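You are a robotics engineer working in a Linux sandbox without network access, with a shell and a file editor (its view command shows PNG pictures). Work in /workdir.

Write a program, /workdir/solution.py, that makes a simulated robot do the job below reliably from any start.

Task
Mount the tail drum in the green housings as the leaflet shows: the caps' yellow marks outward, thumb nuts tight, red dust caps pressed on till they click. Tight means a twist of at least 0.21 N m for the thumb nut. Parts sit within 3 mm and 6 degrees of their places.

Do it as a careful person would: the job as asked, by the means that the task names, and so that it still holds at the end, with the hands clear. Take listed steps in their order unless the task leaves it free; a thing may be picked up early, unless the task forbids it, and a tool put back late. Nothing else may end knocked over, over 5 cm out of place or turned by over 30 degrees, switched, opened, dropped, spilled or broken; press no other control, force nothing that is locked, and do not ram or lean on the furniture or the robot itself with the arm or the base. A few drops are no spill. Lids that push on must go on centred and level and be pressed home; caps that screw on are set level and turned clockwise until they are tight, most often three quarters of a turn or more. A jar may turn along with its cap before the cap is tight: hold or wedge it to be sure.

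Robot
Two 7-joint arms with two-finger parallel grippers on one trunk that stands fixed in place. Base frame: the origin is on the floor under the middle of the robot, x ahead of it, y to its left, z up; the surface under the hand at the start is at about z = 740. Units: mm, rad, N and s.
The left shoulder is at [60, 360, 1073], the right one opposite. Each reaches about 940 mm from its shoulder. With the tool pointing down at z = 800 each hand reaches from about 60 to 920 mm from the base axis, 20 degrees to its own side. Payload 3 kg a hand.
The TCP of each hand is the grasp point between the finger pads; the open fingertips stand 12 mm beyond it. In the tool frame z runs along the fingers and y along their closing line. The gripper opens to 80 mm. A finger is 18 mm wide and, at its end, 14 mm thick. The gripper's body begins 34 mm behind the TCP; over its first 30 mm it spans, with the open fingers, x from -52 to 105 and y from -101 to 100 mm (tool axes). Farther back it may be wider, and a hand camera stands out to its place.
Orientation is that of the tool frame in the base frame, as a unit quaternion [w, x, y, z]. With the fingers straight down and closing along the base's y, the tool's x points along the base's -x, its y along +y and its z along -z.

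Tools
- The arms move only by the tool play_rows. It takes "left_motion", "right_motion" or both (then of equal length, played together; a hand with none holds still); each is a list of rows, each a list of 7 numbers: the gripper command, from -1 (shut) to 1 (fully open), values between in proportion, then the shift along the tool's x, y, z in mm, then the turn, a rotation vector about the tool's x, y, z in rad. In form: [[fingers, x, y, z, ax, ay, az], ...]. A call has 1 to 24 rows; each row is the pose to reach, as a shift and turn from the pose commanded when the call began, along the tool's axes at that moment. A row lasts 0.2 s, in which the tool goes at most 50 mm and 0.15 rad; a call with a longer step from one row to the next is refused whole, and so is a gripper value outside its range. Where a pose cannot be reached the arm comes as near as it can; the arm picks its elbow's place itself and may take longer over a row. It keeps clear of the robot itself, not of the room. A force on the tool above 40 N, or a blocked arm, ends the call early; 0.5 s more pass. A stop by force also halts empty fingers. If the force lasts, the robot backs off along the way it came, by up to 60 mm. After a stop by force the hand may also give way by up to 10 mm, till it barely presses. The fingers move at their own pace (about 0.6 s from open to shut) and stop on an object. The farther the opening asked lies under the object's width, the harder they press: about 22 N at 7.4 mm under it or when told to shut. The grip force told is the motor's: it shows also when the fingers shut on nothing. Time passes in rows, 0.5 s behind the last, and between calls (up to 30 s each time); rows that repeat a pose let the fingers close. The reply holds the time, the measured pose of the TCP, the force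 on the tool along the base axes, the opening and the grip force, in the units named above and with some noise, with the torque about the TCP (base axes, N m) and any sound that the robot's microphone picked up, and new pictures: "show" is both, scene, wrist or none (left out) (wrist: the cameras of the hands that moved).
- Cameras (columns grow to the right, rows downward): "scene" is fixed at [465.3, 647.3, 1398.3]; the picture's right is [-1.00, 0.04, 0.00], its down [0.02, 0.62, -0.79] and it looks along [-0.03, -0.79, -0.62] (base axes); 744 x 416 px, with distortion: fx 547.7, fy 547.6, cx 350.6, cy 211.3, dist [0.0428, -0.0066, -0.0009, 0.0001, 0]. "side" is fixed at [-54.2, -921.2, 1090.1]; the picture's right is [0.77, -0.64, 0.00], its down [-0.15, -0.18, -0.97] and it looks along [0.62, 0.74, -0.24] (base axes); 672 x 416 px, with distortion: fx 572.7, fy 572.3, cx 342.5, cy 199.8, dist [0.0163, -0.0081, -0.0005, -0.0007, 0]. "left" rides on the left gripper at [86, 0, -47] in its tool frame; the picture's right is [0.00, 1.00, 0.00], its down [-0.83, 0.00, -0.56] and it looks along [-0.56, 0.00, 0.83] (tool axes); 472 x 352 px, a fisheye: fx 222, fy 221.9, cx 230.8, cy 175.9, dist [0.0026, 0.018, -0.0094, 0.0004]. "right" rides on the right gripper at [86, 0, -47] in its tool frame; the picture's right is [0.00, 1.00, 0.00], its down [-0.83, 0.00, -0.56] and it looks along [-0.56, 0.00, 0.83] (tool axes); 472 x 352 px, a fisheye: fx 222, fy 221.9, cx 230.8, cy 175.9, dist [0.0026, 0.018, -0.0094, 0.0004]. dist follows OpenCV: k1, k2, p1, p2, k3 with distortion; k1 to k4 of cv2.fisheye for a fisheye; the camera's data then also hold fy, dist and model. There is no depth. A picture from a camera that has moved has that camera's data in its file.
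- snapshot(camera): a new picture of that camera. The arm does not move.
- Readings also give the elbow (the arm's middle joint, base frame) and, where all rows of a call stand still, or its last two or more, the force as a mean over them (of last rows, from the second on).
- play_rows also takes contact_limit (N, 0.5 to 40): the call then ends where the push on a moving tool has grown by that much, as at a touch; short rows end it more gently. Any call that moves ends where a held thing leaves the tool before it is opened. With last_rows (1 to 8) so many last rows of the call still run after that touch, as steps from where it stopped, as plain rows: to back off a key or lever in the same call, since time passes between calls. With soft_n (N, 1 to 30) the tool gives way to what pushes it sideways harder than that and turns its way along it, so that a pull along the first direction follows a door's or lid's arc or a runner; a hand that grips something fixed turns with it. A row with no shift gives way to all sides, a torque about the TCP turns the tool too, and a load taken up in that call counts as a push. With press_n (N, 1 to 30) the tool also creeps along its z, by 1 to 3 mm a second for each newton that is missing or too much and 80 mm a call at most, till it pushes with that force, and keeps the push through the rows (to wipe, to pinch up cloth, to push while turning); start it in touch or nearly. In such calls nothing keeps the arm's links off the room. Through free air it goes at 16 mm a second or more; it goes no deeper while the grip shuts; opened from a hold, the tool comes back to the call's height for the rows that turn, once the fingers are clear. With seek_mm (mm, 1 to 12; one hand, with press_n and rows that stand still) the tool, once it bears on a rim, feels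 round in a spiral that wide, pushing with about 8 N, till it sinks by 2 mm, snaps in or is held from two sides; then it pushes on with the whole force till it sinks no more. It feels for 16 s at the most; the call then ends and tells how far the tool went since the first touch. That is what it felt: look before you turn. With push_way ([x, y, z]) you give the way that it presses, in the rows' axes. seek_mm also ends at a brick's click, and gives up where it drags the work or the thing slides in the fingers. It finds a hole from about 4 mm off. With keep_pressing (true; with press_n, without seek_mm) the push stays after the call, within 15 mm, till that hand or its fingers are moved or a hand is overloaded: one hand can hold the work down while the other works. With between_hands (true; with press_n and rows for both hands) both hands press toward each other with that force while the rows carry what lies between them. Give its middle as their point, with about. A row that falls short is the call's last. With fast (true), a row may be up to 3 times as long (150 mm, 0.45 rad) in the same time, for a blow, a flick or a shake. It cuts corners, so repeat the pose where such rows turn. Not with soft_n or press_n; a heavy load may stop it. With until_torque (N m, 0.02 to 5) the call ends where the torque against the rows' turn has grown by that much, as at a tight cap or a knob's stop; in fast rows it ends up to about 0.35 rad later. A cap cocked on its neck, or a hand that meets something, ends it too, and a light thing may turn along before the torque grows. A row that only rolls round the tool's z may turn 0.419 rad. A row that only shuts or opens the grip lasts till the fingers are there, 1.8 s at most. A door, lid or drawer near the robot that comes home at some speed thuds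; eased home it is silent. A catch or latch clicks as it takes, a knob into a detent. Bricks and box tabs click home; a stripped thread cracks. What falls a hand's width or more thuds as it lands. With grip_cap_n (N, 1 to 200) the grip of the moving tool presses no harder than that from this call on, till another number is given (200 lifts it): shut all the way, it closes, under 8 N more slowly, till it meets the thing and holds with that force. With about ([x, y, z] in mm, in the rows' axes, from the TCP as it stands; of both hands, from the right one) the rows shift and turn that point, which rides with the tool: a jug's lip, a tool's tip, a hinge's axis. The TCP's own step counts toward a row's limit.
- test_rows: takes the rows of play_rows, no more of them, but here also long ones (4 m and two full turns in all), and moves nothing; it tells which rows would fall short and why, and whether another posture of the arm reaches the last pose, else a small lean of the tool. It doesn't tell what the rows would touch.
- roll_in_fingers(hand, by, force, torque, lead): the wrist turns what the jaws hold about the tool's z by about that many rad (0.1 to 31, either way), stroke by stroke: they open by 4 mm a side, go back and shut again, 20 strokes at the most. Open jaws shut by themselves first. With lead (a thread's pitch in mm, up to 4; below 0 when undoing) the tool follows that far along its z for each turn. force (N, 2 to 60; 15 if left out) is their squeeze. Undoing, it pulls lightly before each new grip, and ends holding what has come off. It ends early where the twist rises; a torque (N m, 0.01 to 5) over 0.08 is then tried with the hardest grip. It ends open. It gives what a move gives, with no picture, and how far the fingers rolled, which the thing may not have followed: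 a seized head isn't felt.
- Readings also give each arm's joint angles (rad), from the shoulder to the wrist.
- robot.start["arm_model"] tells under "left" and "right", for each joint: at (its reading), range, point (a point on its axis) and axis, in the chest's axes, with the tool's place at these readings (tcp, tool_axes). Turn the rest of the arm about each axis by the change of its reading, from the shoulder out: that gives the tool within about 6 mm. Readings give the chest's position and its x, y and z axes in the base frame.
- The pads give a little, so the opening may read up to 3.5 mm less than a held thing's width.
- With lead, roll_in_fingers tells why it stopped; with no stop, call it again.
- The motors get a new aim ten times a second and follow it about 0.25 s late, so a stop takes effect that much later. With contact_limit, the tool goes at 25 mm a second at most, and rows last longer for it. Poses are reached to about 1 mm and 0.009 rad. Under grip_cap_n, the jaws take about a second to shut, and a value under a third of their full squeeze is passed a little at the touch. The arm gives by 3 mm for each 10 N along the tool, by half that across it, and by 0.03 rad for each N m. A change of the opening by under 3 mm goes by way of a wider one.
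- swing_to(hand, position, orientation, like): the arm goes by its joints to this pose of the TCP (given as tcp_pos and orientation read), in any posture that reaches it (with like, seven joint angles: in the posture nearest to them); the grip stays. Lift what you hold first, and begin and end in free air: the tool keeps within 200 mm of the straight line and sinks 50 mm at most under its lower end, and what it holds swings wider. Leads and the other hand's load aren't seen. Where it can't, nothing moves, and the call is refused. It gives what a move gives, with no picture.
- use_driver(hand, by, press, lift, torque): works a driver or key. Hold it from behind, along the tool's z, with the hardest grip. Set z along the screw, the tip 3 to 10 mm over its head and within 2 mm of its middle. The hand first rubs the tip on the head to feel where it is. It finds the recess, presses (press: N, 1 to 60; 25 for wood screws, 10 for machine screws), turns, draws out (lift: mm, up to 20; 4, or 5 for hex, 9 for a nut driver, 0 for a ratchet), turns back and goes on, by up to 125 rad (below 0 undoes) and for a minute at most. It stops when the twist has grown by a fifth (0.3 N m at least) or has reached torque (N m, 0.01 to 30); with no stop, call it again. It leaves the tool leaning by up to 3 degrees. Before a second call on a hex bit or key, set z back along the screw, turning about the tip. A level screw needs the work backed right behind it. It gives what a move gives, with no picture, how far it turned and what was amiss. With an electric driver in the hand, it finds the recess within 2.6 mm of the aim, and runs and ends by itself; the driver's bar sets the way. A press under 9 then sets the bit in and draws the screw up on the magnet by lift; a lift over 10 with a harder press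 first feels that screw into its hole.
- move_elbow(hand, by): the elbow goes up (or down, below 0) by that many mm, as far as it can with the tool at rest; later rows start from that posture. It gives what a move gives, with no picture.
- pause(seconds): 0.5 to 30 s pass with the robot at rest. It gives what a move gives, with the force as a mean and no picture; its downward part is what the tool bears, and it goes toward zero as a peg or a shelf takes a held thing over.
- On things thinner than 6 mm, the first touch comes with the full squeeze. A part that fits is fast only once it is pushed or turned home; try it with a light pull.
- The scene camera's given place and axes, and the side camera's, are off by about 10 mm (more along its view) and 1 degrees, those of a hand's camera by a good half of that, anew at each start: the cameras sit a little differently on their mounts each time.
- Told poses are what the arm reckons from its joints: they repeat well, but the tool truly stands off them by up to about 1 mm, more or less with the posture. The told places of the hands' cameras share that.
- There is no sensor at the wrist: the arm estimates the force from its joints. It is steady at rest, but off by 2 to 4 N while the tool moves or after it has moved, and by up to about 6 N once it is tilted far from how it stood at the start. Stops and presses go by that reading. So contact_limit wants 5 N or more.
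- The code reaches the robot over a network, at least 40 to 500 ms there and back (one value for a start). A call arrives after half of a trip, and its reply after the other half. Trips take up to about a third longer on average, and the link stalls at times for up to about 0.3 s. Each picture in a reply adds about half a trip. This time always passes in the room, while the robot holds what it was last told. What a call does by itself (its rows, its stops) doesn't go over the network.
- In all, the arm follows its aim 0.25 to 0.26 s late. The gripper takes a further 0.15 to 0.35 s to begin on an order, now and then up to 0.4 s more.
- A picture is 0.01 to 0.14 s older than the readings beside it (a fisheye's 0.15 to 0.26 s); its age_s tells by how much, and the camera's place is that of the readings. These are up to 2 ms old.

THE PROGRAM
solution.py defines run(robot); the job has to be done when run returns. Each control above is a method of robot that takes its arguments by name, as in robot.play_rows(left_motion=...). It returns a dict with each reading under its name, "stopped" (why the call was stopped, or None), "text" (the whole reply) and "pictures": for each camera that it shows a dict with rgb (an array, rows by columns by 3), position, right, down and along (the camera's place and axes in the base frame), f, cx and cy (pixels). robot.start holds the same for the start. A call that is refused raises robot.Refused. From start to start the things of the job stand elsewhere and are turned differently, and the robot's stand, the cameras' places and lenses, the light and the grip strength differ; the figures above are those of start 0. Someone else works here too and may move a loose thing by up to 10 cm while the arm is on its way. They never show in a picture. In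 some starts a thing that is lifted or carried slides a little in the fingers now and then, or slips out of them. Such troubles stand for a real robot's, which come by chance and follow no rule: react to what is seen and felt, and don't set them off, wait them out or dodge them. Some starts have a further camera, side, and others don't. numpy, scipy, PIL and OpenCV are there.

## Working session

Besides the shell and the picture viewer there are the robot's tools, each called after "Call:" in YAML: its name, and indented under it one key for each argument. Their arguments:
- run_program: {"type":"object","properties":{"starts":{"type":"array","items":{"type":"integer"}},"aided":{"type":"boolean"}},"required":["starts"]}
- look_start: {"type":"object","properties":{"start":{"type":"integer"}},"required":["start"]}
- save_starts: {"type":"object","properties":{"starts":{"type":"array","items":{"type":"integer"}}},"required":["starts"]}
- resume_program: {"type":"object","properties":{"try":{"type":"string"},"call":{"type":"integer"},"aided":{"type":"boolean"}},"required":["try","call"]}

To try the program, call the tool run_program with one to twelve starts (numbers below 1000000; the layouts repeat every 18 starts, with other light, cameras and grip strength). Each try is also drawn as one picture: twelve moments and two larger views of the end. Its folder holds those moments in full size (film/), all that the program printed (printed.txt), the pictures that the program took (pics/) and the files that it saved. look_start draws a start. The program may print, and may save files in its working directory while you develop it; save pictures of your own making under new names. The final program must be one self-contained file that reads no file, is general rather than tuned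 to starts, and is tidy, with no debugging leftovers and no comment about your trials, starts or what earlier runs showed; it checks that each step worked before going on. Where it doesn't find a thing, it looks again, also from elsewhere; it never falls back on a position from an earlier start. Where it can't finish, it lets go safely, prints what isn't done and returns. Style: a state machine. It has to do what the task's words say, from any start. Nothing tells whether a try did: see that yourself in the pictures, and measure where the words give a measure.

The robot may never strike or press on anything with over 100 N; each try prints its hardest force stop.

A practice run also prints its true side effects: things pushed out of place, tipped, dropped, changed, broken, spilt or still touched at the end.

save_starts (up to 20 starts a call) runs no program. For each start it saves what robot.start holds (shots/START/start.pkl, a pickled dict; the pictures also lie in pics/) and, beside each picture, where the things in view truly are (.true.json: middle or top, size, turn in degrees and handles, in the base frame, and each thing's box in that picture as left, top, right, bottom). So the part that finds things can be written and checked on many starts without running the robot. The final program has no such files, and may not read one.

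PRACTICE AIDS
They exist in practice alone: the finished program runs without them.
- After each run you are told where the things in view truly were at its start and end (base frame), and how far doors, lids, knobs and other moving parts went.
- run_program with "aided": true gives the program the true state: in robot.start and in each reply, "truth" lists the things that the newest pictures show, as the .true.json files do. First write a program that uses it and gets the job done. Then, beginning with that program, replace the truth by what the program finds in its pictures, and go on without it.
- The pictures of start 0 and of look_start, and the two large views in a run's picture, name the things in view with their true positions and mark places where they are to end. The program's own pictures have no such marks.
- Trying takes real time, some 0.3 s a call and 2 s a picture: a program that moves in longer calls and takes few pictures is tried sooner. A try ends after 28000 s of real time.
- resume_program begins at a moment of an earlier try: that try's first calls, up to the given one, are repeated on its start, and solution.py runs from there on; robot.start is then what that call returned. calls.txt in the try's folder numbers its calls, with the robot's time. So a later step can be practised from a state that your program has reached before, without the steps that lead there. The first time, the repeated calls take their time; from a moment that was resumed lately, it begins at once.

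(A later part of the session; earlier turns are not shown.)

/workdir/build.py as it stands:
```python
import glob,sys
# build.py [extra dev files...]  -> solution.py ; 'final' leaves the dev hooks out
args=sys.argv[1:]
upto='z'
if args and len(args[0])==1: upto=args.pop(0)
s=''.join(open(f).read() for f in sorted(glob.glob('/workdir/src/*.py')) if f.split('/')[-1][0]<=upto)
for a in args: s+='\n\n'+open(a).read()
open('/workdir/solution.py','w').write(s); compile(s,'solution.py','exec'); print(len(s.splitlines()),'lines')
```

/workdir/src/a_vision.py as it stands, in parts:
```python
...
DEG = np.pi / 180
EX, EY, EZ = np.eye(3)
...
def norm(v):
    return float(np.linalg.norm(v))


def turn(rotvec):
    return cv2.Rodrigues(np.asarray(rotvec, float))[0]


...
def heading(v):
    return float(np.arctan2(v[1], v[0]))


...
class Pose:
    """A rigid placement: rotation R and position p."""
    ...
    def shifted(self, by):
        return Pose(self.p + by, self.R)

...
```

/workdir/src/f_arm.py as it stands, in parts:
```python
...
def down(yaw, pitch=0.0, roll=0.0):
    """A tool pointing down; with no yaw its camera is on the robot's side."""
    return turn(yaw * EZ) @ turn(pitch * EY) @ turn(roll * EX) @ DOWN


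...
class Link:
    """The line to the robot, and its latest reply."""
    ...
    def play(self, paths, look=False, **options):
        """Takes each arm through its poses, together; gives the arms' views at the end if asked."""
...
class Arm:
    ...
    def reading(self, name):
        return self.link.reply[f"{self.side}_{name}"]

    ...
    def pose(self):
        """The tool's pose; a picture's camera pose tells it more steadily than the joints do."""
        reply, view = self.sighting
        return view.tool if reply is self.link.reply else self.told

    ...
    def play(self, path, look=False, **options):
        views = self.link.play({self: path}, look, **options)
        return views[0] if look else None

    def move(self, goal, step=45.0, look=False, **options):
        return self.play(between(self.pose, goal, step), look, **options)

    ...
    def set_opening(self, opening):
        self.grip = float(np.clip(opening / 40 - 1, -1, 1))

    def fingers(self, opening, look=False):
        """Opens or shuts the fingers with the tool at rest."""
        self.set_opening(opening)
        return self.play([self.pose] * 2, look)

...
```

```bash
cd /workdir && grep -h "roll_in" runs/027_start4[135]/printed.txt | cut -c1-260; python - <<'E'
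import pickle,glob
import numpy as np
for s in (40,):
    print(open(f'/workdir/runs/027_start{s}/calls.txt').read()[:300])
E
```

```text
   [356 t704] roll_in_fingers  ['fingers rolled: 20.246', 'strokes: 7']
   [359 t770] roll_in_fingers  ['fingers rolled: 15.708', 'strokes: 6']
   [362 t799] roll_in_fingers the twist at the wrist rose to the torque asked for ['fingers rolled: 2.129', 'strokes: 3']
   [364 t808] roll_in_fingers  ['fingers rolled: 1.204', 'strokes: 2']
   [381 t903] roll_in_fingers  ['fingers rolled: 17.104', 'strokes: 6']
   [384 t970] roll_in_fingers  ['fingers rolled: 15.708', 'strokes: 6']
   [387 t1011] roll_in_fingers the twist at the wrist rose to the torque asked for ['fingers rolled: 5.201', 'strokes: 4']
   [389 t1020] roll_in_fingers  ['fingers rolled: 1.204', 'strokes: 2']
   [413 t1128] roll_in_fingers  ['fingers rolled: 20.42', 'strokes: 7']
   [416 t1194] roll_in_fingers  ['fingers rolled: 15.708', 'strokes: 6']
   [419 t1223] roll_in_fingers the twist at the wrist rose to the torque asked for ['fingers rolled: 2.182', 'strokes: 3']
   [421 t1231] roll_in_fingers  ['fingers rolled: 1.204', 'strokes: 2']
   [459 t1361] roll_in_fingers  ['fingers rolled: 17.453', 'strokes: 7']
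   [462 t1427] roll_in_fingers  ['fingers rolled: 15.708', 'strokes: 6']
   [465 t1467] roll_in_fingers the twist at the wrist rose to the torque asked for ['fingers rolled: 4.992', 'strokes: 4']
   [467 t1476] roll_in_fingers  ['fingers rolled: 1.204', 'strokes: 2']
   [307 t663] roll_in_fingers  ['fingers rolled: 20.246', 'strokes: 7']
   [310 t730] roll_in_fingers  ['fingers rolled: 15.708', 'strokes: 6']
   [313 t760] roll_in_fingers the twist at the wrist rose to the torque asked for ['fingers rolled: 2.199', 'strokes: 3']
   [315 t769] roll_in_fingers  ['fingers rolled: 1.204', 'strokes: 2']
   [336 t875] roll_in_fingers  ['fingers rolled: 20.071', 'strokes: 7']
   [339 t942] roll_in_fingers  ['fingers rolled: 15.708', 'strokes: 6']
   [342 t969] roll_in_fingers the twist at the wrist rose to the torque asked for ['fingers rolled: 1.955', 'strokes: 3']
   [344 t979] roll_in_fingers  ['fingers rolled: 1.204', 'strokes: 2']
   [385 t1118] roll_in_fingers  ['fingers rolled: 17.802', 'strokes: 7']
   [388 t1188] roll_in_fingers  ['fingers rolled: 15.708', 'strokes: 6']
   [391 t1229] roll_in_fingers the twist at the wrist rose to the torque asked for ['fingers rolled: 3.979', 'strokes: 4']
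   [393 t1238] roll_in_fingers  ['fingers rolled: 1.204', 'strokes: 2']
   [427 t1364] roll_in_fingers  ['fingers rolled: 17.628', 'strokes: 7']
   [430 t1431] roll_in_fingers  ['fingers rolled: 15.708', 'strokes: 6']
   [433 t1472] roll_in_fingers the twist at the wrist rose to the torque asked for ['fingers rolled: 4.782', 'strokes: 4']
   [435 t1481] roll_in_fingers  ['fingers rolled: 1.204', 'strokes: 2']
   [397 t830] roll_in_fingers  ['fingers rolled: 20.246', 'strokes: 7']
   [400 t898] roll_in_fingers  ['fingers rolled: 15.708', 'strokes: 6']
   [403 t933] roll_in_fingers  ['fingers rolled: 3.997', 'strokes: 4']
   [406 t984] roll_in_fingers the twist at the wrist rose to the torque asked for ['fingers rolled: 3.264', 'strokes: 5']
   [408 t992] roll_in_fingers  ['fingers rolled: 1.204', 'strokes: 2']
   [430 t1102] roll_in_fingers  ['fingers rolled: 20.071', 'strokes: 7']
   [433 t1170] roll_in_fingers  ['fingers rolled: 15.708', 'strokes: 6']
   [436 t1200] roll_in_fingers the twist at the wrist rose to the torque asked for ['fingers rolled: 2.688', 'strokes: 3']
   [438 t1210] roll_in_fingers  ['fingers rolled: 1.204', 'strokes: 2']
   [470 t1346] roll_in_fingers  ['fingers rolled: 17.628', 'strokes: 7']
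   [473 t1414] roll_in_fingers  ['fingers rolled: 15.708', 'strokes: 6']
   [476 t1459] roll_in_fingers the twist at the wrist rose to the torque asked for ['fingers rolled: 6.196', 'strokes: 4']
   [478 t1475] roll_in_fingers  ['fingers rolled: 1.204', 'strokes: 2']
   [500 t1587] roll_in_fingers  ['fingers rolled: 17.628', 'strokes: 7']
   [503 t1656] roll_in_fingers  ['fingers rolled: 15.708', 'strokes: 6']
   [506 t1730] roll_in_fingers  ['fingers rolled: 8.36', 'strokes: 7']
   [509 t1763] roll_in_fingers the twist at the wrist rose to the torque asked for ['fingers rolled: 3.787', 'strokes: 4']
   [511 t1771] roll_in_fingers  ['fingers rolled: 1.204', 'strokes: 2']
1 1.6 s play_rows
2 5.0 s play_rows
3 6.8 s play_rows
4 10.1 s play_rows
5 12.0 s play_rows
6 15.5 s play_rows
7 17.3 s play_rows
8 20.6 s play_rows
9 22.3 s play_rows
10 31.1 s play_rows
11 32.1 s play_rows
12 34.3 s play_rows
13 36.6 s play_rows
14 38.7 s play_rows
15 48.3 s test_rows
16 49.9 s pl
```

```bash
cd /workdir && cat > exp10.py <<'E'
def main(robot):
    L=Link(robot); a=L.arms[0]; a.set_opening(37)
    def nut():
        r=robot.snapshot(camera='left'); ns=[t for t in r.get('truth',[]) if 'nut' in t['name']]
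        t=min(ns,key=lambda t:norm(np.array(t['centre'][:2])-a.pose.p[:2])); return t
    print(nut())
    def show(tag):
        r=L.reply; t=nut(); print(tag,'t%.0f'%r['time_s'],'z%.1f'%a.pose.p[2],'yaw %.1f'%(heading(-a.pose.R[:,0])/DEG),'j7 %.2f'%a.reading('joint angles')[6],'grip',r['left_grip_force'],'Tz',r['left_torque'][2],'NUT',t['yaw'],t['centre'],'STOP' if r['stopped'] else '')
    def spin(by,step=0.05,**k):
        p=a.pose; n=int(abs(by)/step+.5)
        a.play([p@Pose(R=turn(by*i/n*EZ)) for i in range(1,n+1)],**k)
    show('start'); home=a.pose
    spin(-4,0.4)
    for thr in (0.06,0.1,0.14):
        spin(0.5,until_torque=thr); show('air %.2f'%thr)
    spin(-0.3,0.1)
    a.fingers(0); a.play([a.pose]*4); show('shut')
    spin(-0.8); show('undone')
    for thr in (0.08,0.12,0.15,0.18,0.21,0.24,0.27):
        spin(0.6,until_torque=thr); show('thr %.2f'%thr)
E
python build.py hook.py exp10.py
```

```text
2254 lines
```

Call:
resume_program:
  try: "027_start40"
  call: 379
  aided: true

```text
start 40: the program ran to its end; ended at 1194 s after 29 calls; force stops 0; side effects: thumb nut is still touched; picture: runs/029_start40/film.png
truly, at the start (base frame, mm): tail drum middle [514.0, 255.0, 768.0], turned -93.0 degrees; drum shaft middle [400.0, -90.0, 768.0], turned -90.0 degrees; brass spacer middle [477.0, 114.0, 753.0], turned 161.0 degrees; ball bearing middle [423.0, 139.0, 760.0], turned 6.0 degrees; end disc middle [360.0, 156.0, 779.0], turned -118.0 degrees; housing cap middle [625.0, 191.0, 763.0], turned 121.0 degrees; brass spacer middle [357.0, -353.0, 753.0], turned 36.0 degrees; ball bearing middle [574.0, -281.0, 760.0], turned 101.0 degrees; end disc middle [429.0, -318.0, 780.0], turned -119.0 degrees; housing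 cap middle [585.0, -392.0, 763.0], turned -9.0 degrees; dust cap middle [463.0, -108.0, 748.0], turned 86.0 degrees; thumb nut middle [686.0, 289.0, 747.0], turned 75.0 degrees; thumb nut middle [334.0, 97.0, 747.0], turned 95.0 degrees; dust cap middle [738.0, -310.0, 748.0], turned 83.0 degrees; thumb nut middle [336.0, -245.0, 747.0], turned 12.0 degrees; thumb nut middle [661.0, -102.0, 747.0], turned -95.0 degrees
truly, at the end (base frame, mm): tail drum middle [559.0, -30.0, 783.0], turned -90.0 degrees; end disc middle [559.0, 53.0, 783.0], turned -90.0 degrees; housing cap middle [559.0, 45.0, 807.0], turned 90.0 degrees; end disc middle [559.0, -114.0, 784.0], turned -90.0 degrees; housing cap middle [559.0, -106.0, 807.0], turned -90.0 degrees; dust cap middle [463.0, -108.0, 748.0], turned 86.0 degrees; thumb nut middle [513.0, 46.0, 813.0], turned 10.0 degrees; thumb nut middle [605.0, 46.0, 813.0], turned 33.0 degrees; dust cap middle [738.0, -310.0, 748.0], turned 83.0 degrees; thumb nut middle [336.0, -245.0, 747.0], turned 12.0 degrees; thumb nut middle [661.0, -102.0, 747.0], turned -95.0 degrees; bearing bed middle [559.0, -30.0, 781.0], turned -90.0 degrees; drum cradle middle [399.0, -30.0, 755.0], turned -90.0 degrees; leaflet middle [845.0, -25.0, 873.0], turned -82.0 degrees; steel roller middle [402.0, -545.0, 775.0], turned 0.0 degrees; brake roller middle [474.0, -545.0, 775.0], turned 0.0 degrees
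```

```bash
cd /workdir && cut -c1-420 runs/029_start40/printed.txt | grep -v "^ *$"
```

```text
{'name': 'thumb nut', 'centre': [605.0, 46.0, 813.0], 'size': [28.0, 28.0, 15.0], 'yaw': 33.0, 'tilt': 0, 'foot_top_z': [806.0, 821.0]}
start t1160 z826.6 yaw 121.0 j7 -3.19 grip 0.1 Tz 0.0 NUT 33.0 [605.0, 46.0, 813.0] 
   [4 t1165] play_rows stopped in row 10 (left hand): the torque grew by the amount asked []
air 0.06 t1165 z826.8 yaw -32.2 j7 0.05 grip 0.0 Tz 0.18 NUT 33.0 [605.0, 46.0, 813.0] STOP
air 0.10 t1168 z826.9 yaw -61.1 j7 -0.39 grip 0.1 Tz -0.04 NUT 33.0 [605.0, 46.0, 813.0] 
air 0.14 t1170 z827.0 yaw -89.6 j7 -0.84 grip 0.0 Tz -0.19 NUT 33.0 [605.0, 46.0, 813.0] 
shut t1175 z826.9 yaw -72.2 j7 -0.57 grip 20.9 Tz 0.02 NUT 33.0 [605.0, 46.0, 813.0] 
undone t1179 z827.1 yaw -26.6 j7 0.14 grip 20.9 Tz -0.08 NUT 34.0 [605.0, 46.0, 813.0] 
   [16 t1180] play_rows stopped in row 2 (left hand): the torque grew by the amount asked []
thr 0.08 t1180 z827.1 yaw -26.9 j7 0.13 grip 21.0 Tz -0.04 NUT 34.0 [605.0, 46.0, 813.0] STOP
   [18 t1181] play_rows stopped in row 2 (left hand): the torque grew by the amount asked []
thr 0.12 t1181 z827.1 yaw -27.0 j7 0.13 grip 20.2 Tz 0.09 NUT 34.0 [605.0, 46.0, 813.0] STOP
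   [20 t1182] play_rows stopped in row 2 (left hand): the torque grew by the amount asked []
thr 0.15 t1182 z827.1 yaw -27.4 j7 0.13 grip 21.1 Tz -0.06 NUT 34.0 [605.0, 46.0, 813.0] STOP
   [22 t1183] play_rows stopped in row 2 (left hand): the torque grew by the amount asked []
thr 0.18 t1183 z827.1 yaw -28.6 j7 0.11 grip 20.9 Tz -0.15 NUT 34.0 [605.0, 46.0, 813.0] STOP
thr 0.21 t1187 z827.2 yaw -62.7 j7 -0.42 grip 20.8 Tz -0.14 NUT 34.0 [605.0, 46.0, 813.0] 
thr 0.24 t1190 z827.2 yaw -96.8 j7 -0.95 grip 21.2 Tz 0.01 NUT 33.0 [605.0, 46.0, 813.0] 
thr 0.27 t1194 z827.1 yaw -131.4 j7 -1.49 grip 21.3 Tz -0.06 NUT 33.0 [605.0, 46.0, 813.0] 
```

```bash
cd /workdir && cat > exp10.py <<'E'
def main(robot):
    L=Link(robot); a=L.arms[0]; a.set_opening(37)
    def nut():
        r=robot.snapshot(camera='left'); ns=[t for t in r.get('truth',[]) if 'nut' in t['name']]
        t=min(ns,key=lambda t:norm(np.array(t['centre'][:2])-a.pose.p[:2])); return t
    def show(tag):
        r=L.reply; t=nut(); print(tag,'t%.0f'%r['time_s'],'z%.1f'%a.pose.p[2],'yaw %.1f'%(heading(-a.pose.R[:,0])/DEG),'j7 %.2f'%a.reading('joint angles')[6],'w',a.width,'grip',r['left_grip_force'],'F',r['left_ft_force'],'NUT',t['yaw'],t['centre'][2],'STOP' if r['stopped'] else '')
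        return bool(r['stopped'])
    def spin(by,step=0.05,**k):
        p=a.pose; n=int(abs(by)/step+.5)
        a.play([p@Pose(R=turn(by*i/n*EZ)) for i in range(1,n+1)],**k)
    def regrip():
        a.fingers(37); spin(a.reading('joint angles')[6]-1.2,0.4); spin(0.15); a.fingers(0); a.play([a.pose]*4)
    show('start'); regrip(); show('shut')
    for k in range(8):
        spin(1.2,until_torque=0.09)
        if show('run'): break
        if a.reading('joint angles')[6]<-2: regrip()
    regrip()
    for thr in (0.09,0.11,0.13,0.15,0.17,0.19,0.21,0.23,0.26,0.3):
        a.fingers(37); spin(0.1); a.fingers(0); a.play([a.pose]*4)
        spin(0.5,0.025,until_torque=thr)
        if not show('thr %.2f'%thr) and thr>0.22: break
        if a.reading('joint angles')[6]<-2.6: regrip()
E
python build.py hook.py exp10.py
```

```text
2258 lines
```

Call:
resume_program:
  try: "027_start40"
  call: 376
  aided: true

```text
start 40: the program ran to its end; ended at 1234 s after 68 calls; force stops 0; side effects: thumb nut is still touched; picture: runs/030_start40/film.png
truly, at the start (base frame, mm): tail drum middle [514.0, 255.0, 768.0], turned -93.0 degrees; drum shaft middle [400.0, -90.0, 768.0], turned -90.0 degrees; brass spacer middle [477.0, 114.0, 753.0], turned 161.0 degrees; ball bearing middle [423.0, 139.0, 760.0], turned 6.0 degrees; end disc middle [360.0, 156.0, 779.0], turned -118.0 degrees; housing cap middle [625.0, 191.0, 763.0], turned 121.0 degrees; brass spacer middle [357.0, -353.0, 753.0], turned 36.0 degrees; ball bearing middle [574.0, -281.0, 760.0], turned 101.0 degrees; end disc middle [429.0, -318.0, 780.0], turned -119.0 degrees; housing cap middle [585.0, -392.0, 763.0], turned -9.0 degrees; dust cap middle [463.0, -108.0,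 748.0], turned 86.0 degrees; thumb nut middle [686.0, 289.0, 747.0], turned 75.0 degrees; thumb nut middle [334.0, 97.0, 747.0], turned 95.0 degrees; dust cap middle [738.0, -310.0, 748.0], turned 83.0 degrees; thumb nut middle [336.0, -245.0, 747.0], turned 12.0 degrees; thumb nut middle [661.0, -102.0, 747.0], turned -95.0 degrees
truly, at the end (base frame, mm): tail drum middle [559.0, -30.0, 783.0], turned -90.0 degrees; drum shaft middle [559.0, -29.0, 783.0], turned 90.0 degrees; brass spacer middle [559.0, -81.0, 783.0], turned -90.0 degrees; ball bearing middle [559.0, -102.0, 784.0], turned -90.0 degrees; end disc middle [559.0, 53.0, 783.0], turned -90.0 degrees; housing cap middle [559.0, 45.0, 807.0], turned 90.0 degrees; brass spacer middle [559.0, 21.0, 783.0], turned -90.0 degrees; ball bearing middle [559.0, 41.0, 784.0], turned -90.0 degrees; end disc middle [559.0, -114.0, 784.0], turned -90.0 degrees; housing cap middle [559.0, -107.0, 807.0], turned -90.0 degrees; dust cap middle [463.0, -108.0, 748.0], turned 86.0 degrees; thumb nut middle [513.0, 46.0, 813.0], turned 10.0 degrees; thumb nut middle [605.0, 46.0, 813.0], turned 35.0 degrees; dust cap middle [738.0, -310.0, 748.0], turned 83.0 degrees; thumb nut middle [336.0, -245.0, 747.0], turned 12.0 degrees; thumb nut middle [661.0, -102.0, 747.0], turned -95.0 degrees
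```

```bash
cd /workdir && cut -c1-220 runs/030_start40/printed.txt | grep -v "^ *$" | grep -v "torque grew"
```

```text
start t1126 z827.2 yaw 109.1 j7 -3.38 w 36.8 grip 0.1 F [1.4, 0.7, 0.8] NUT 167.0 814.0 
shut t1134 z827.9 yaw 2.4 j7 0.59 w 26.8 grip 21.4 F [0.5, 3.4, 1.1] NUT 167.0 814.0 
run t1138 z827.8 yaw -36.4 j7 -0.01 w 26.8 grip 21.1 F [1.0, 1.4, 0.9] NUT 129.0 814.0 STOP
thr 0.09 t1154 z827.9 yaw -9.6 j7 0.40 w 26.6 grip 20.9 F [0.9, 0.8, 1.7] NUT 100.0 814.0 
thr 0.11 t1165 z828.0 yaw -38.6 j7 -0.05 w 26.6 grip 20.9 F [2.0, 1.0, 0.2] NUT 77.0 814.0 STOP
thr 0.13 t1176 z828.0 yaw -73.3 j7 -0.58 w 26.8 grip 21.3 F [0.3, 2.1, 0.8] NUT 48.0 813.0 
thr 0.15 t1184 z828.0 yaw -85.1 j7 -0.77 w 26.8 grip 20.8 F [2.2, 1.1, 0.5] NUT 41.0 813.0 STOP
thr 0.17 t1194 z828.3 yaw -113.7 j7 -1.21 w 26.8 grip 20.9 F [2.1, 1.4, 1.0] NUT 37.0 813.0 STOP
thr 0.19 t1204 z828.4 yaw -135.8 j7 -1.55 w 26.8 grip 21.3 F [2.3, -0.4, 1.4] NUT 37.0 813.0 STOP
thr 0.21 t1215 z828.4 yaw -169.9 j7 -2.08 w 26.6 grip 21.0 F [1.5, 1.6, 1.5] NUT 36.0 813.0 
thr 0.23 t1223 z828.4 yaw 177.9 j7 -2.27 w 26.8 grip 21.2 F [0.7, 1.6, -0.1] NUT 36.0 813.0 STOP
thr 0.26 t1234 z828.5 yaw 143.9 j7 -2.81 w 26.6 grip 21.1 F [4.2, 0.3, 0.6] NUT 35.0 813.0 
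```

```bash
cd /workdir && cat > exp10.py <<'E'
def main(robot):
    L=Link(robot); a=L.arms[0]; a.set_opening(37)
    def nut():
        r=robot.snapshot(camera='left'); ns=[t for t in r.get('truth',[]) if 'nut' in t['name']]
        t=min(ns,key=lambda t:norm(np.array(t['centre'][:2])-a.pose.p[:2])); return t
    def show(tag):
        r=L.reply; t=nut(); print(tag,'t%.0f'%r['time_s'],'z%.1f'%a.pose.p[2],'yaw %.1f'%(heading(-a.pose.R[:,0])/DEG),'w',a.width,'grip',r['left_grip_force'],'F',r['left_ft_force'],'NUT',t['yaw'],t['centre'][2],'STOP' if r['stopped'] else '')
        return bool(r['stopped'])
    def spin(by,step=0.05,**k):
        p=a.pose; n=int(abs(by)/step+.5)
        a.play([p@Pose(R=turn(by*i/n*EZ)) for i in range(1,n+1)],**k)
    show('start'); xy=a.pose.p[:2]
    spin(-(2*np.pi-101*DEG),0.4)
    for z in (826.5,824,822,820):
        for step,thr in ((0.05,0.24),(0.05,0.3),(0.3,0.4)):
            a.fingers(37); a.move(Pose([*xy,z],down(18*DEG)),step=5); a.fingers(0); a.play([a.pose]*4)
            spin(0.6,step,until_torque=thr); show('z %.1f step %.2f thr %.2f'%(z,step,thr))
    a.fingers(37); a.move(a.pose.shifted(40*EZ),step=10)
E
python build.py hook.py exp10.py
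```

```text
2252 lines
```

Call:
resume_program:
  try: "027_start40"
  call: 379
  aided: true

```text
start 40: the program ran to its end; ended at 1264 s after 76 calls; force stops 0; side effects: none; picture: runs/031_start40/film.png
truly, at the start (base frame, mm): tail drum middle [514.0, 255.0, 768.0], turned -93.0 degrees; drum shaft middle [400.0, -90.0, 768.0], turned -90.0 degrees; brass spacer middle [477.0, 114.0, 753.0], turned 161.0 degrees; ball bearing middle [423.0, 139.0, 760.0], turned 6.0 degrees; end disc middle [360.0, 156.0, 779.0], turned -118.0 degrees; housing cap middle [625.0, 191.0, 763.0], turned 121.0 degrees; brass spacer middle [357.0, -353.0, 753.0], turned 36.0 degrees; ball bearing middle [574.0, -281.0, 760.0], turned 101.0 degrees; end disc middle [429.0, -318.0, 780.0], turned -119.0 degrees; housing cap middle [585.0, -392.0, 763.0], turned -9.0 degrees; dust cap middle [463.0, -108.0, 748.0], turned 86.0 degrees; thumb nut middle [686.0, 289.0, 747.0], turned 75.0 degrees; thumb nut middle [334.0, 97.0, 747.0], turned 95.0 degrees; dust cap middle [738.0, -310.0, 748.0], turned 83.0 degrees; thumb nut middle [336.0, -245.0, 747.0], turned 12.0 degrees; thumb nut middle [661.0, -102.0, 747.0], turned -95.0 degrees
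truly, at the end (base frame, mm): tail drum middle [559.0, -29.0, 783.0], turned -90.0 degrees; ball bearing middle [560.0, -101.0, 784.0], turned -90.0 degrees; end disc middle [559.0, 54.0, 783.0], turned -90.0 degrees; housing cap middle [559.0, 46.0, 807.0], turned 90.0 degrees; brass spacer middle [559.0, 21.0, 783.0], turned -90.0 degrees; end disc middle [560.0, -113.0, 784.0], turned -90.0 degrees; housing cap middle [560.0, -106.0, 807.0], turned -90.0 degrees; dust cap middle [463.0, -108.0, 748.0], turned 86.0 degrees; thumb nut middle [513.0, 46.0, 813.0], turned 10.0 degrees; thumb nut middle [605.0, 47.0, 813.0], turned 31.0 degrees; dust cap middle [738.0, -310.0, 748.0], turned 83.0 degrees; thumb nut middle [336.0, -245.0, 747.0], turned 12.0 degrees; thumb nut middle [661.0, -102.0, 747.0], turned -95.0 degrees; bearing bed middle [559.0, -29.0, 781.0], turned -90.0 degrees; leaflet middle [845.0, -25.0, 873.0], turned -82.0 degrees; drum cradle middle [399.0, -30.0, 755.0], turned -90.0 degrees
```

```bash
cd /workdir && cut -c1-220 runs/031_start40/printed.txt | grep -v "^ *$" | grep -v "torque grew"
```

```text
start t1160 z826.6 yaw 121.0 w 37.2 grip 0.1 F [1.0, 2.4, 0.7] NUT 33.0 813.0 
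z 826.5 step 0.05 thr 0.24 t1171 z826.7 yaw -16.2 w 27.2 grip 21.1 F [1.1, 0.9, 1.8] NUT 33.0 813.0 
z 826.5 step 0.05 thr 0.30 t1180 z826.7 yaw -4.7 w 26.8 grip 21.3 F [1.8, 2.7, 1.6] NUT 33.0 813.0 STOP
z 826.5 step 0.30 thr 0.40 t1186 z826.9 yaw -16.4 w 27.2 grip 20.9 F [-0.3, 1.7, 1.1] NUT 33.0 813.0 
z 824.0 step 0.05 thr 0.24 t1195 z823.7 yaw -4.4 w 27.2 grip 21.4 F [0.0, 3.3, 1.8] NUT 32.0 813.0 STOP
z 824.0 step 0.05 thr 0.30 t1204 z823.6 yaw -16.4 w 27.4 grip 20.9 F [0.2, 2.8, 2.0] NUT 32.0 813.0 
z 824.0 step 0.30 thr 0.40 t1211 z824.3 yaw -16.3 w 27.4 grip 20.8 F [2.2, 4.7, 1.5] NUT 32.0 813.0 
z 822.0 step 0.05 thr 0.24 t1220 z822.3 yaw -16.4 w 27.4 grip 20.9 F [-0.2, 2.0, -0.3] NUT 32.0 813.0 
z 822.0 step 0.05 thr 0.30 t1230 z822.1 yaw -16.3 w 27.4 grip 20.8 F [0.4, 0.6, 1.7] NUT 31.0 813.0 
z 822.0 step 0.30 thr 0.40 t1237 z821.7 yaw -16.3 w 27.6 grip 20.7 F [0.6, 4.6, 1.8] NUT 31.0 813.0 
z 820.0 step 0.05 thr 0.24 t1246 z820.1 yaw -8.0 w 27.4 grip 21.0 F [2.8, 3.3, 1.2] NUT 31.0 813.0 STOP
z 820.0 step 0.05 thr 0.30 t1254 z819.5 yaw -5.8 w 27.2 grip 22.1 F [1.1, 0.5, 0.5] NUT 31.0 813.0 STOP
z 820.0 step 0.30 thr 0.40 t1261 z820.0 yaw -16.1 w 27.6 grip 20.8 F [0.2, 3.4, 1.4] NUT 31.0 813.0 
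```

```bash
cd /workdir && cat > exp10.py <<'E'
def main(robot):
    L=Link(robot); a=L.arms[0]; a.set_opening(37)
    def nut():
        r=robot.snapshot(camera='left'); ns=[t for t in r.get('truth',[]) if 'nut' in t['name']]
        t=min(ns,key=lambda t:norm(np.array(t['centre'][:2])-a.pose.p[:2])); return t
    def show(tag):
        r=L.reply; t=nut(); print(tag,'t%.0f'%r['time_s'],'z%.1f'%a.pose.p[2],'yaw %.1f'%(heading(-a.pose.R[:,0])/DEG),'w',a.width,'grip',r['left_grip_force'],'F',r['left_ft_force'],'NUT',t['yaw'],t['centre'][2],'STOP' if r['stopped'] else '')
        return bool(r['stopped'])
    def spin(by,step=0.05,**k):
        p=a.pose; n=int(abs(by)/step+.5) or 1
        a.play([p@Pose(R=turn(by*i/n*EZ)) for i in range(1,n+1)],**k)
    xy=a.pose.p[:2]
    def back(j7=1.4,z=826.5):
        a.fingers(37); spin(a.reading('joint angles')[6]-j7,0.4); spin(0.1); a.move(Pose([*xy,z],down(heading(-a.pose.R[:,0]))))
    show('start')
    for cap in (5,5,8,12,16,200):
        back(); a.set_opening(0); a.play([a.pose]*9,grip_cap_n=cap); spin(3 if cap==5 else 1,0.15); show('cap %d'%cap)
    def stair(thr,shut,n):
        out=[]
        for k in range(n):
            if a.reading('joint angles')[6]<-2: back()
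            if shut: a.fingers(33); a.fingers(0)
            spin(0.4,0.05,until_torque=thr); s=bool(L.reply['stopped']); out.append('%.2f%s'%(thr,'*' if s else ''))
            thr=max(0.02,thr+(0.02 if s else -0.02))
        print('stair',shut,' '.join(out))
    back(); stair(0.08,False,16); back(); stair(0.22,True,20); show('after')
    for z in (822,820):
      for k in range(2):
        a.fingers(37); a.move(Pose([*xy,826.5],a.pose.R)); back(0.9); a.move(Pose([*xy,826.5],down(18*DEG)),step=5); a.move(Pose([*xy,z],down(18*DEG)),step=5); a.fingers(0); spin(0.6); show('low %d'%z)
    a.fingers(37); a.move(Pose([*xy,826.5],a.pose.R))
    for k in range(3):
        back(); a.fingers(40); a.set_opening(0); spin(3.2,0.4); show('hit')
    a.fingers(37); a.move(a.pose.shifted(40*EZ),step=10)
E
python build.py hook.py exp10.py
```

```text
2267 lines
```

Call:
resume_program:
  try: "027_start40"
  call: 376
  aided: true

```text
start 40: the program ran to its end; ended at 1166 s after 24 calls; force stops 0; side effects: none; picture: runs/032_start40/film.png
truly, at the start (base frame, mm): tail drum middle [514.0, 255.0, 768.0], turned -93.0 degrees; drum shaft middle [400.0, -90.0, 768.0], turned -90.0 degrees; brass spacer middle [477.0, 114.0, 753.0], turned 161.0 degrees; ball bearing middle [423.0, 139.0, 760.0], turned 6.0 degrees; end disc middle [360.0, 156.0, 779.0], turned -118.0 degrees; housing cap middle [625.0, 191.0, 763.0], turned 121.0 degrees; brass spacer middle [357.0, -353.0, 753.0], turned 36.0 degrees; ball bearing middle [574.0, -281.0, 760.0], turned 101.0 degrees; end disc middle [429.0, -318.0, 780.0], turned -119.0 degrees; housing cap middle [585.0, -392.0, 763.0], turned -9.0 degrees; dust cap middle [463.0, -108.0, 748.0], turned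 86.0 degrees; thumb nut middle [686.0, 289.0, 747.0], turned 75.0 degrees; thumb nut middle [334.0, 97.0, 747.0], turned 95.0 degrees; dust cap middle [738.0, -310.0, 748.0], turned 83.0 degrees; thumb nut middle [336.0, -245.0, 747.0], turned 12.0 degrees; thumb nut middle [661.0, -102.0, 747.0], turned -95.0 degrees
truly, at the end (base frame, mm): tail drum middle [559.0, -30.0, 783.0], turned -90.0 degrees; end disc middle [559.0, 53.0, 783.0], turned -90.0 degrees; housing cap middle [559.0, 45.0, 807.0], turned 90.0 degrees; brass spacer middle [559.0, 21.0, 783.0], turned -90.0 degrees; end disc middle [560.0, -114.0, 784.0], turned -90.0 degrees; housing cap middle [559.0, -107.0, 807.0], turned -90.0 degrees; dust cap middle [463.0, -108.0, 748.0], turned 86.0 degrees; thumb nut middle [513.0, 46.0, 813.0], turned 10.0 degrees; thumb nut middle [605.0, 46.0, 813.0], turned 40.0 degrees; dust cap middle [738.0, -310.0, 748.0], turned 83.0 degrees; thumb nut middle [336.0, -245.0, 747.0], turned 12.0 degrees; thumb nut middle [661.0, -102.0, 747.0], turned -95.0 degrees; bearing bed middle [559.0, -30.0, 781.0], turned -90.0 degrees; drum cradle middle [399.0, -30.0, 755.0], turned -90.0 degrees; leaflet middle [845.0, -25.0, 873.0], turned -82.0 degrees; steel roller middle [402.0, -545.0, 775.0], turned 0.0 degrees
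```

```bash
cd /workdir && cut -c1-220 runs/032_start40/printed.txt | grep -v "^ *$" | grep -v "torque grew"
```

```text
start t1126 z827.2 yaw 109.1 w 36.8 grip 0.1 F [1.4, 0.7, 0.8] NUT 167.0 814.0 
cap 5 t1140 z826.5 yaw -155.0 w 27.6 grip 5.5 F [0.2, 0.9, -0.8] NUT 42.0 813.0 
cap 5 t1153 z826.4 yaw -146.8 w 27.6 grip 3.8 F [-1.4, 2.9, 1.9] NUT 40.0 813.0 
cap 8 t1165 z826.8 yaw -30.9 w 27.2 grip 7.1 F [0.6, 1.2, 1.0] NUT 40.0 813.0 
Traceback (most recent call last):
  File "solution.py", line 2230, in run
    try: globals().get('main',_run)(LOG['robot'])
         ~~~~~~~~~~~~~~~~~~~~~~~~~~^^^^^^^^^^^^^^
  File "solution.py", line 2251, in main
    back(); a.set_opening(0); a.play([a.pose]*9,grip_cap_n=cap); spin(3 if cap==5 else 1,0.15); show('cap %d'%cap)
    ~~~~^^
  File "solution.py", line 2248, in back
    a.fingers(37); spin(a.reading('joint angles')[6]-j7,0.4); spin(0.1); a.move(Pose([*xy,z],down(heading(-a.pose.R[:,0]))))
                   ~~~~^^^^^^^^^^^^^^^^^^^^^^^^^^^^^^^^^^^^^
  File "solution.py", line 2245, in spin
    a.play([p@Pose(R=turn(by*i/n*EZ)) for i in range(1,n+1)],**k)
    ~~~~~~^^^^^^^^^^^^^^^^^^^^^^^^^^^^^^^^^^^^^^^^^^^^^^^^^^^^^^^
  File "solution.py", line 998, in play
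    views = self.link.play({self: path}, look, **options)
  File "solution.py", line 829, in play
    self.call("play_rows", **motions, **show, **options)
    ~~~~~~~~~^^^^^^^^^^^^^^^^^^^^^^^^^^^^^^^^^^^^^^^^^^^
  File "solution.py", line 2171, in call
    r=_call(self,control,**a)
  File "solution.py", line 816, in call
    self.reply = self.ask(control, **arguments)
                 ~~~~~~~~^^^^^^^^^^^^^^^^^^^^^^
  File "solution.py", line 813, in ask
    raise Trouble(f"the robot refused a call: {refusal}") from None
<run_path>.Trouble: the robot refused a call: row 1 steps farther than a row can; nothing moved
```

```bash
cd /workdir && sed -i 's|n=int(abs(by)/step+.5) or 1|n=int(abs(by)/step+.99) or 1|' exp10.py && python build.py hook.py exp10.py
```

```text
2267 lines
```

Call:
resume_program:
  try: "027_start40"
  call: 376
  aided: true

```text
start 40: the program ran to its end; ended at 1432 s after 205 calls; force stops 0; side effects: none; picture: runs/033_start40/film.png
truly, at the start (base frame, mm): tail drum middle [514.0, 255.0, 768.0], turned -93.0 degrees; drum shaft middle [400.0, -90.0, 768.0], turned -90.0 degrees; brass spacer middle [477.0, 114.0, 753.0], turned 161.0 degrees; ball bearing middle [423.0, 139.0, 760.0], turned 6.0 degrees; end disc middle [360.0, 156.0, 779.0], turned -118.0 degrees; housing cap middle [625.0, 191.0, 763.0], turned 121.0 degrees; brass spacer middle [357.0, -353.0, 753.0], turned 36.0 degrees; ball bearing middle [574.0, -281.0, 760.0], turned 101.0 degrees; end disc middle [429.0, -318.0, 780.0], turned -119.0 degrees; housing cap middle [585.0, -392.0, 763.0], turned -9.0 degrees; dust cap middle [463.0, -108.0, 748.0], turned 86.0 degrees; thumb nut middle [686.0, 289.0, 747.0], turned 75.0 degrees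; thumb nut middle [334.0, 97.0, 747.0], turned 95.0 degrees; dust cap middle [738.0, -310.0, 748.0], turned 83.0 degrees; thumb nut middle [336.0, -245.0, 747.0], turned 12.0 degrees; thumb nut middle [661.0, -102.0, 747.0], turned -95.0 degrees
truly, at the end (base frame, mm): tail drum middle [559.0, -30.0, 783.0], turned -90.0 degrees; brass spacer middle [559.0, -81.0, 783.0], turned -90.0 degrees; end disc middle [559.0, 53.0, 783.0], turned -90.0 degrees; housing cap middle [560.0, 45.0, 807.0], turned 90.0 degrees; brass spacer middle [559.0, 21.0, 783.0], turned -90.0 degrees; end disc middle [560.0, -113.0, 784.0], turned -90.0 degrees; housing cap middle [559.0, -106.0, 807.0], turned -90.0 degrees; dust cap middle [463.0, -108.0, 748.0], turned 86.0 degrees; thumb nut middle [513.0, 46.0, 813.0], turned 10.0 degrees; thumb nut middle [605.0, 46.0, 813.0], turned 28.0 degrees; dust cap middle [738.0, -310.0, 748.0], turned 83.0 degrees; thumb nut middle [336.0, -245.0, 747.0], turned 12.0 degrees; thumb nut middle [661.0, -102.0, 747.0], turned -95.0 degrees; bearing bed middle [559.0, -30.0, 781.0], turned -90.0 degrees; leaflet middle [845.0, -25.0, 873.0], turned -82.0 degrees; drum cradle middle [399.0, -30.0, 755.0], turned -90.0 degrees
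```

```bash
cd /workdir && cut -c1-220 runs/033_start40/printed.txt | grep -v "^ *$" | grep -v "torque grew"
```

```text
start t1126 z827.2 yaw 109.1 w 36.8 grip 0.1 F [1.4, 0.7, 0.8] NUT 167.0 814.0 
cap 5 t1140 z826.2 yaw -155.2 w 27.6 grip 5.5 F [1.6, 1.5, -1.0] NUT 42.0 813.0 
cap 5 t1154 z826.7 yaw -146.6 w 27.6 grip 3.3 F [-2.9, 2.1, 1.6] NUT 40.0 813.0 
cap 8 t1164 z827.0 yaw -30.9 w 27.2 grip 8.7 F [1.0, 0.9, 0.2] NUT 40.0 813.0 
cap 12 t1174 z826.8 yaw -18.3 w 27.2 grip 11.3 F [0.3, 1.5, 0.6] NUT 40.0 813.0 
cap 16 t1184 z826.6 yaw -16.4 w 27.2 grip 13.0 F [1.6, 0.5, 1.3] NUT 39.0 813.0 
cap 200 t1194 z826.8 yaw -16.7 w 27.0 grip 21.0 F [2.0, 5.1, 0.9] NUT 36.0 813.0 
stair False 0.08 0.06 0.04 0.02* 0.04 0.02 0.02 0.02 0.02 0.02 0.02 0.02 0.02* 0.04 0.02 0.02*
stair True 0.22* 0.24 0.22 0.20* 0.22* 0.24 0.22* 0.24 0.22 0.20 0.18* 0.20 0.18 0.16 0.14* 0.16* 0.18 0.16 0.14* 0.16
after t1350 z827.5 yaw -119.2 w 26.8 grip 20.8 F [0.4, -0.7, 0.8] NUT 32.0 813.0 
low 822 t1363 z821.6 yaw -16.1 w 27.4 grip 21.1 F [3.6, 1.6, 1.1] NUT 31.0 813.0 
low 822 t1375 z821.5 yaw -16.6 w 27.6 grip 20.9 F [0.8, 3.3, 2.6] NUT 31.0 813.0 
low 820 t1388 z819.9 yaw -16.6 w 27.6 grip 21.2 F [1.3, 2.5, 0.9] NUT 31.0 813.0 
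low 820 t1400 z820.7 yaw -16.0 w 27.4 grip 20.7 F [0.3, 0.9, 2.0] NUT 30.0 813.0 
hit t1410 z826.9 yaw -143.0 w 27.0 grip 21.4 F [0.1, 0.7, 0.7] NUT 29.0 813.0 
hit t1419 z826.9 yaw -157.5 w 27.2 grip 21.2 F [0.4, 2.9, 1.8] NUT 29.0 813.0 
hit t1429 z826.9 yaw -159.1 w 27.2 grip 20.6 F [1.1, 2.0, 3.9] NUT 28.0 813.0 
```

```bash
cd /workdir && cat > exp10.py <<'E'
def main(robot):
    L=Link(robot); a=L.arms[0]; a.set_opening(37)
    def nut():
        r=robot.snapshot(camera='left'); ns=[t for t in r.get('truth',[]) if 'nut' in t['name']]
        t=min(ns,key=lambda t:norm(np.array(t['centre'][:2])-a.pose.p[:2])); return t
    def show(tag):
        r=L.reply; t=nut(); print(tag,'t%.0f'%r['time_s'],'z%.1f'%a.pose.p[2],'yaw %.1f'%(heading(-a.pose.R[:,0])/DEG),'w',a.width,'grip',r['left_grip_force'],'F',r['left_ft_force'],'NUT',t['yaw'],t['centre'][2],'STOP' if r['stopped'] else '')
        return bool(r['stopped'])
    def spin(by,step=0.05,**k):
        p=a.pose; n=int(abs(by)/step+.99) or 1
        a.play([p@Pose(R=turn(by*i/n*EZ)) for i in range(1,n+1)],**k)
    xy=a.pose.p[:2]
    def back(j7=1.4,z=826.5):
        a.fingers(37); spin(a.reading('joint angles')[6]-j7,0.4); spin(0.1); a.move(Pose([*xy,z],down(heading(-a.pose.R[:,0]))))
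    show('start')
    for cap in CAPS:
        back(); a.set_opening(0); a.play([a.pose]*9,grip_cap_n=cap); spin(3 if cap==8 else 1,0.15); show('cap %d'%cap)
    back(0.9)
    def stair(thr,z,n,rev):
        out=[]
        for k in range(n):
            a.fingers(35); a.move(Pose([*xy,z],down((14 if rev else 20)*DEG)),step=5)
            if not rev: spin(0.1)
            a.fingers(0)
            spin(0.4,0.05,until_torque=thr); s=bool(L.reply['stopped']); out.append('%.2f%s'%(thr,'*' if s else ''))
            thr=max(0.02,thr+(0.02 if s else -0.02))
        print('stair',z,rev,' '.join(out)); show('after')
    a.move(Pose([*xy,826.5],down(18*DEG)),step=5)
    stair(0.2,826.5,12,False); stair(0.22,820,12,False); stair(0.26,820,8,True)
    a.fingers(37); a.move(a.pose.shifted(40*EZ),step=10)
CAPS=(200,)
E
python build.py hook.py exp10.py; sed -n 355,364p runs/027_start41/calls.txt
```

```text
2265 lines
355 635.1 s play_rows
356 703.6 s roll_in_fingers
357 703.7 s snapshot
358 705.1 s play_rows
359 770.5 s roll_in_fingers
360 770.5 s snapshot
361 771.9 s play_rows
362 798.6 s roll_in_fingers
363 798.6 s snapshot
364 807.7 s roll_in_fingers
```

Call:
resume_program:
  try: "027_start40"
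  call: 379
  aided: true

```text
start 40: the program ran to its end; ended at 1409 s after 170 calls; force stops 0; side effects: none; picture: runs/034_start40/film.png
truly, at the start (base frame, mm): tail drum middle [514.0, 255.0, 768.0], turned -93.0 degrees; drum shaft middle [400.0, -90.0, 768.0], turned -90.0 degrees; brass spacer middle [477.0, 114.0, 753.0], turned 161.0 degrees; ball bearing middle [423.0, 139.0, 760.0], turned 6.0 degrees; end disc middle [360.0, 156.0, 779.0], turned -118.0 degrees; housing cap middle [625.0, 191.0, 763.0], turned 121.0 degrees; brass spacer middle [357.0, -353.0, 753.0], turned 36.0 degrees; ball bearing middle [574.0, -281.0, 760.0], turned 101.0 degrees; end disc middle [429.0, -318.0, 780.0], turned -119.0 degrees; housing cap middle [585.0, -392.0, 763.0], turned -9.0 degrees; dust cap middle [463.0, -108.0, 748.0], turned 86.0 degrees; thumb nut middle [686.0, 289.0, 747.0], turned 75.0 degrees; thumb nut middle [334.0, 97.0, 747.0], turned 95.0 degrees; dust cap middle [738.0, -310.0, 748.0], turned 83.0 degrees; thumb nut middle [336.0, -245.0, 747.0], turned 12.0 degrees; thumb nut middle [661.0, -102.0, 747.0], turned -95.0 degrees
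truly, at the end (base frame, mm): tail drum middle [560.0, -30.0, 783.0], turned -90.0 degrees; brass spacer middle [560.0, -80.0, 783.0], turned -90.0 degrees; ball bearing middle [560.0, -101.0, 784.0], turned -90.0 degrees; end disc middle [559.0, 53.0, 783.0], turned -90.0 degrees; housing cap middle [560.0, 46.0, 807.0], turned 90.0 degrees; brass spacer middle [560.0, 21.0, 783.0], turned -90.0 degrees; end disc middle [560.0, -113.0, 784.0], turned -90.0 degrees; housing cap middle [560.0, -106.0, 807.0], turned -90.0 degrees; dust cap middle [463.0, -108.0, 748.0], turned 86.0 degrees; thumb nut middle [513.0, 46.0, 813.0], turned 10.0 degrees; thumb nut middle [605.0, 47.0, 813.0], turned 28.0 degrees; dust cap middle [738.0, -310.0, 748.0], turned 83.0 degrees; thumb nut middle [336.0, -245.0, 747.0], turned 12.0 degrees; thumb nut middle [661.0, -102.0, 747.0], turned -95.0 degrees; bearing bed middle [560.0, -30.0, 781.0], turned -90.0 degrees; leaflet middle [845.0, -25.0, 873.0], turned -82.0 degrees
```

```bash
cd /workdir && cut -c1-220 runs/034_start40/printed.txt | grep -v "^ *$" | grep -v "torque grew"; sed -i 's/^CAPS=.*/CAPS=(8,8,12,16,200)/' exp10.py;  python build.py hook.py exp10.py
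```

```text
start t1160 z826.6 yaw 121.0 w 37.2 grip 0.1 F [1.0, 2.4, 0.7] NUT 33.0 813.0 
cap 200 t1170 z826.9 yaw -39.6 w 26.6 grip 21.1 F [1.0, 1.7, 1.3] NUT 33.0 813.0 
stair 826.5 False 0.20* 0.22 0.20 0.18* 0.20 0.18* 0.20 0.18* 0.20 0.18 0.16 0.14*
after t1264 z826.6 yaw 13.1 w 26.6 grip 21.2 F [1.8, 2.4, 0.3] NUT 31.0 813.0 STOP
stair 820 False 0.22* 0.24* 0.26 0.24* 0.26 0.24 0.22 0.20* 0.22 0.20 0.18* 0.20*
after t1354 z820.1 yaw 13.7 w 27.2 grip 21.1 F [0.5, 2.1, 1.5] NUT 29.0 813.0 STOP
stair 820 True 0.26 0.24 0.22* 0.24 0.22 0.20 0.18 0.16*
after t1406 z820.7 yaw -6.0 w 27.2 grip 20.6 F [1.3, 1.6, 1.1] NUT 28.0 813.0 STOP
2265 lines
```

Call:
resume_program:
  try: "027_start41"
  call: 361
  aided: true

```text
start 41: the program ran to its end; ended at 1069 s after 198 calls; force stops 0; side effects: none; picture: runs/035_start41/film.png
truly, at the start (base frame, mm): tail drum middle [531.0, 256.0, 768.0], turned -23.0 degrees; drum shaft middle [369.0, -44.0, 768.0], turned -94.0 degrees; brass spacer middle [416.0, 201.0, 753.0], turned -119.0 degrees; ball bearing middle [456.0, 111.0, 760.0], turned -12.0 degrees; end disc middle [410.0, 245.0, 780.0], turned -90.0 degrees; housing cap middle [640.0, 218.0, 763.0], turned 170.0 degrees; brass spacer middle [687.0, -182.0, 753.0], turned 75.0 degrees; ball bearing middle [354.0, -386.0, 760.0], turned -54.0 degrees; end disc middle [419.0, -295.0, 780.0], turned -96.0 degrees; housing cap middle [526.0, -195.0, 763.0], turned 159.0 degrees; dust cap middle [483.0, 222.0, 748.0], turned -114.0 degrees; thumb nut middle [347.0, 377.0, 747.0], turned -33.0 degrees; thumb nut middle [672.0, 7.0, 747.0], turned -60.0 degrees; dust cap middle [623.0, -177.0, 748.0], turned 131.0 degrees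; thumb nut middle [612.0, -254.0, 747.0], turned -85.0 degrees; thumb nut middle [690.0, -112.0, 747.0], turned 178.0 degrees
truly, at the end (base frame, mm): tail drum middle [560.0, 20.0, 783.0], turned -90.0 degrees; drum shaft middle [560.0, 21.0, 783.0], turned 90.0 degrees; brass spacer middle [560.0, 71.0, 783.0], turned 90.0 degrees; ball bearing middle [560.0, -51.0, 784.0], turned -90.0 degrees; end disc middle [560.0, 104.0, 784.0], turned -90.0 degrees; housing cap middle [560.0, 96.0, 807.0], turned 90.0 degrees; brass spacer middle [560.0, -31.0, 783.0], turned -90.0 degrees; ball bearing middle [560.0, 91.0, 784.0], turned 90.0 degrees; end disc middle [560.0, -63.0, 784.0], turned -90.0 degrees; housing cap middle [560.0, -55.0, 807.0], turned -90.0 degrees; dust cap middle [483.0, 222.0, 748.0], turned -114.0 degrees; thumb nut middle [347.0, 377.0, 747.0], turned -33.0 degrees; thumb nut middle [672.0, 7.0, 747.0], turned -60.0 degrees; dust cap middle [623.0, -177.0, 748.0], turned 131.0 degrees; thumb nut middle [514.0, 96.0, 814.0], turned 42.0 degrees; thumb nut middle [690.0, -112.0, 747.0], turned 178.0 degrees
```

```bash
cd /workdir && cut -c1-220 runs/035_start41/printed.txt | grep -v "^ *$" | grep -v "torque grew"
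```

```text
start t772 z1009.9 yaw -20.0 w 39.1 grip 0.1 F [1.1, -0.6, 0.4] NUT -33.0 747.0 
cap 8 t787 z826.4 yaw -79.0 w 0.0 grip 18.8 F [0.7, -0.5, 1.8] NUT -33.0 747.0 
cap 8 t802 z826.3 yaw -80.3 w 0.0 grip 17.9 F [0.1, 0.1, -1.3] NUT -33.0 747.0 
cap 12 t813 z826.7 yaw 32.0 w 0.0 grip 17.9 F [0.1, 0.0, 0.1] NUT -33.0 747.0 
cap 16 t823 z827.1 yaw 33.8 w 0.0 grip 24.4 F [2.4, 1.6, -1.1] NUT -33.0 747.0 
cap 200 t832 z826.3 yaw 34.3 w 0.0 grip 23.9 F [-0.1, -1.2, -0.3] NUT -33.0 747.0 
stair 826.5 False 0.20 0.18 0.16 0.14 0.12 0.10* 0.12 0.10* 0.12 0.10 0.08 0.06
after t928 z826.4 yaw -8.7 w 0.0 grip 24.2 F [-1.0, 0.6, 0.2] NUT -33.0 747.0 
stair 820 False 0.22 0.20* 0.22 0.20 0.18 0.16 0.14 0.12* 0.14 0.12 0.10* 0.12*
after t1017 z820.2 yaw 11.5 w 0.0 grip 24.2 F [0.7, 0.6, -0.2] NUT -33.0 747.0 STOP
stair 820 True 0.26 0.24 0.22 0.20 0.18 0.16 0.14 0.12*
after t1066 z819.4 yaw 0.9 w 0.0 grip 23.9 F [0.9, 0.3, -0.6] NUT -33.0 747.0 STOP
```

```bash
cd /workdir && cat > exp10.py <<'E'
def main(robot):
    L=Link(robot); a=L.arms[0]; a.set_opening(37)
    def spin(by,step=0.05,**k):
        p=a.pose; n=int(abs(by)/step+.99) or 1
        a.play([p@Pose(R=turn(by*i/n*EZ)) for i in range(1,n+1)],**k)
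    xy=a.pose.p[:2]
    spin(-(2*np.pi-121*DEG),0.4)
    def show(tag):
        r=L.reply; print(tag,'z%.2f'%a.pose.p[2],'w',a.width,'grip',r['left_grip_force'],'F',r['left_ft_force'],'T',r['left_torque'],(r['stopped'] or '')[:30])
    for shut in (37,0,37,0):
        a.fingers(37); a.move(Pose([*xy,832],down(0)),step=5); a.move(Pose([*xy,829],down(0)),step=5); a.fingers(shut); a.play([a.pose]*4); show('top %d'%shut)
        p=a.pose; a.play([p.shifted(-k*EZ) for k in (3,6,9)]); show('  down')
        a.play([a.pose]*3); show('  still'); a.play([a.pose]*6); show('  still')
        p=a.pose; a.play([p.shifted(k*EZ) for k in (3,6,9)]); show('  up')
        a.play([a.pose]*3); show('  still')
    thr=12; out=[]
    for k in range(8):
        a.fingers(37); a.move(Pose([*xy,832],down(0)),step=5); a.move(Pose([*xy,829],down(0)),step=5); a.fingers(0)
        p=a.pose; a.play([p.shifted(-k*EZ) for k in (3,6,9)],contact_limit=thr); s=bool(L.reply['stopped']); out.append('%d%s'%(thr,'*' if s else '')); thr+=2 if s else -2
    print(out)
    a.fingers(37); a.move(a.pose.shifted(40*EZ),step=10)
E
python build.py hook.py exp10.py
```

```text
2255 lines
```

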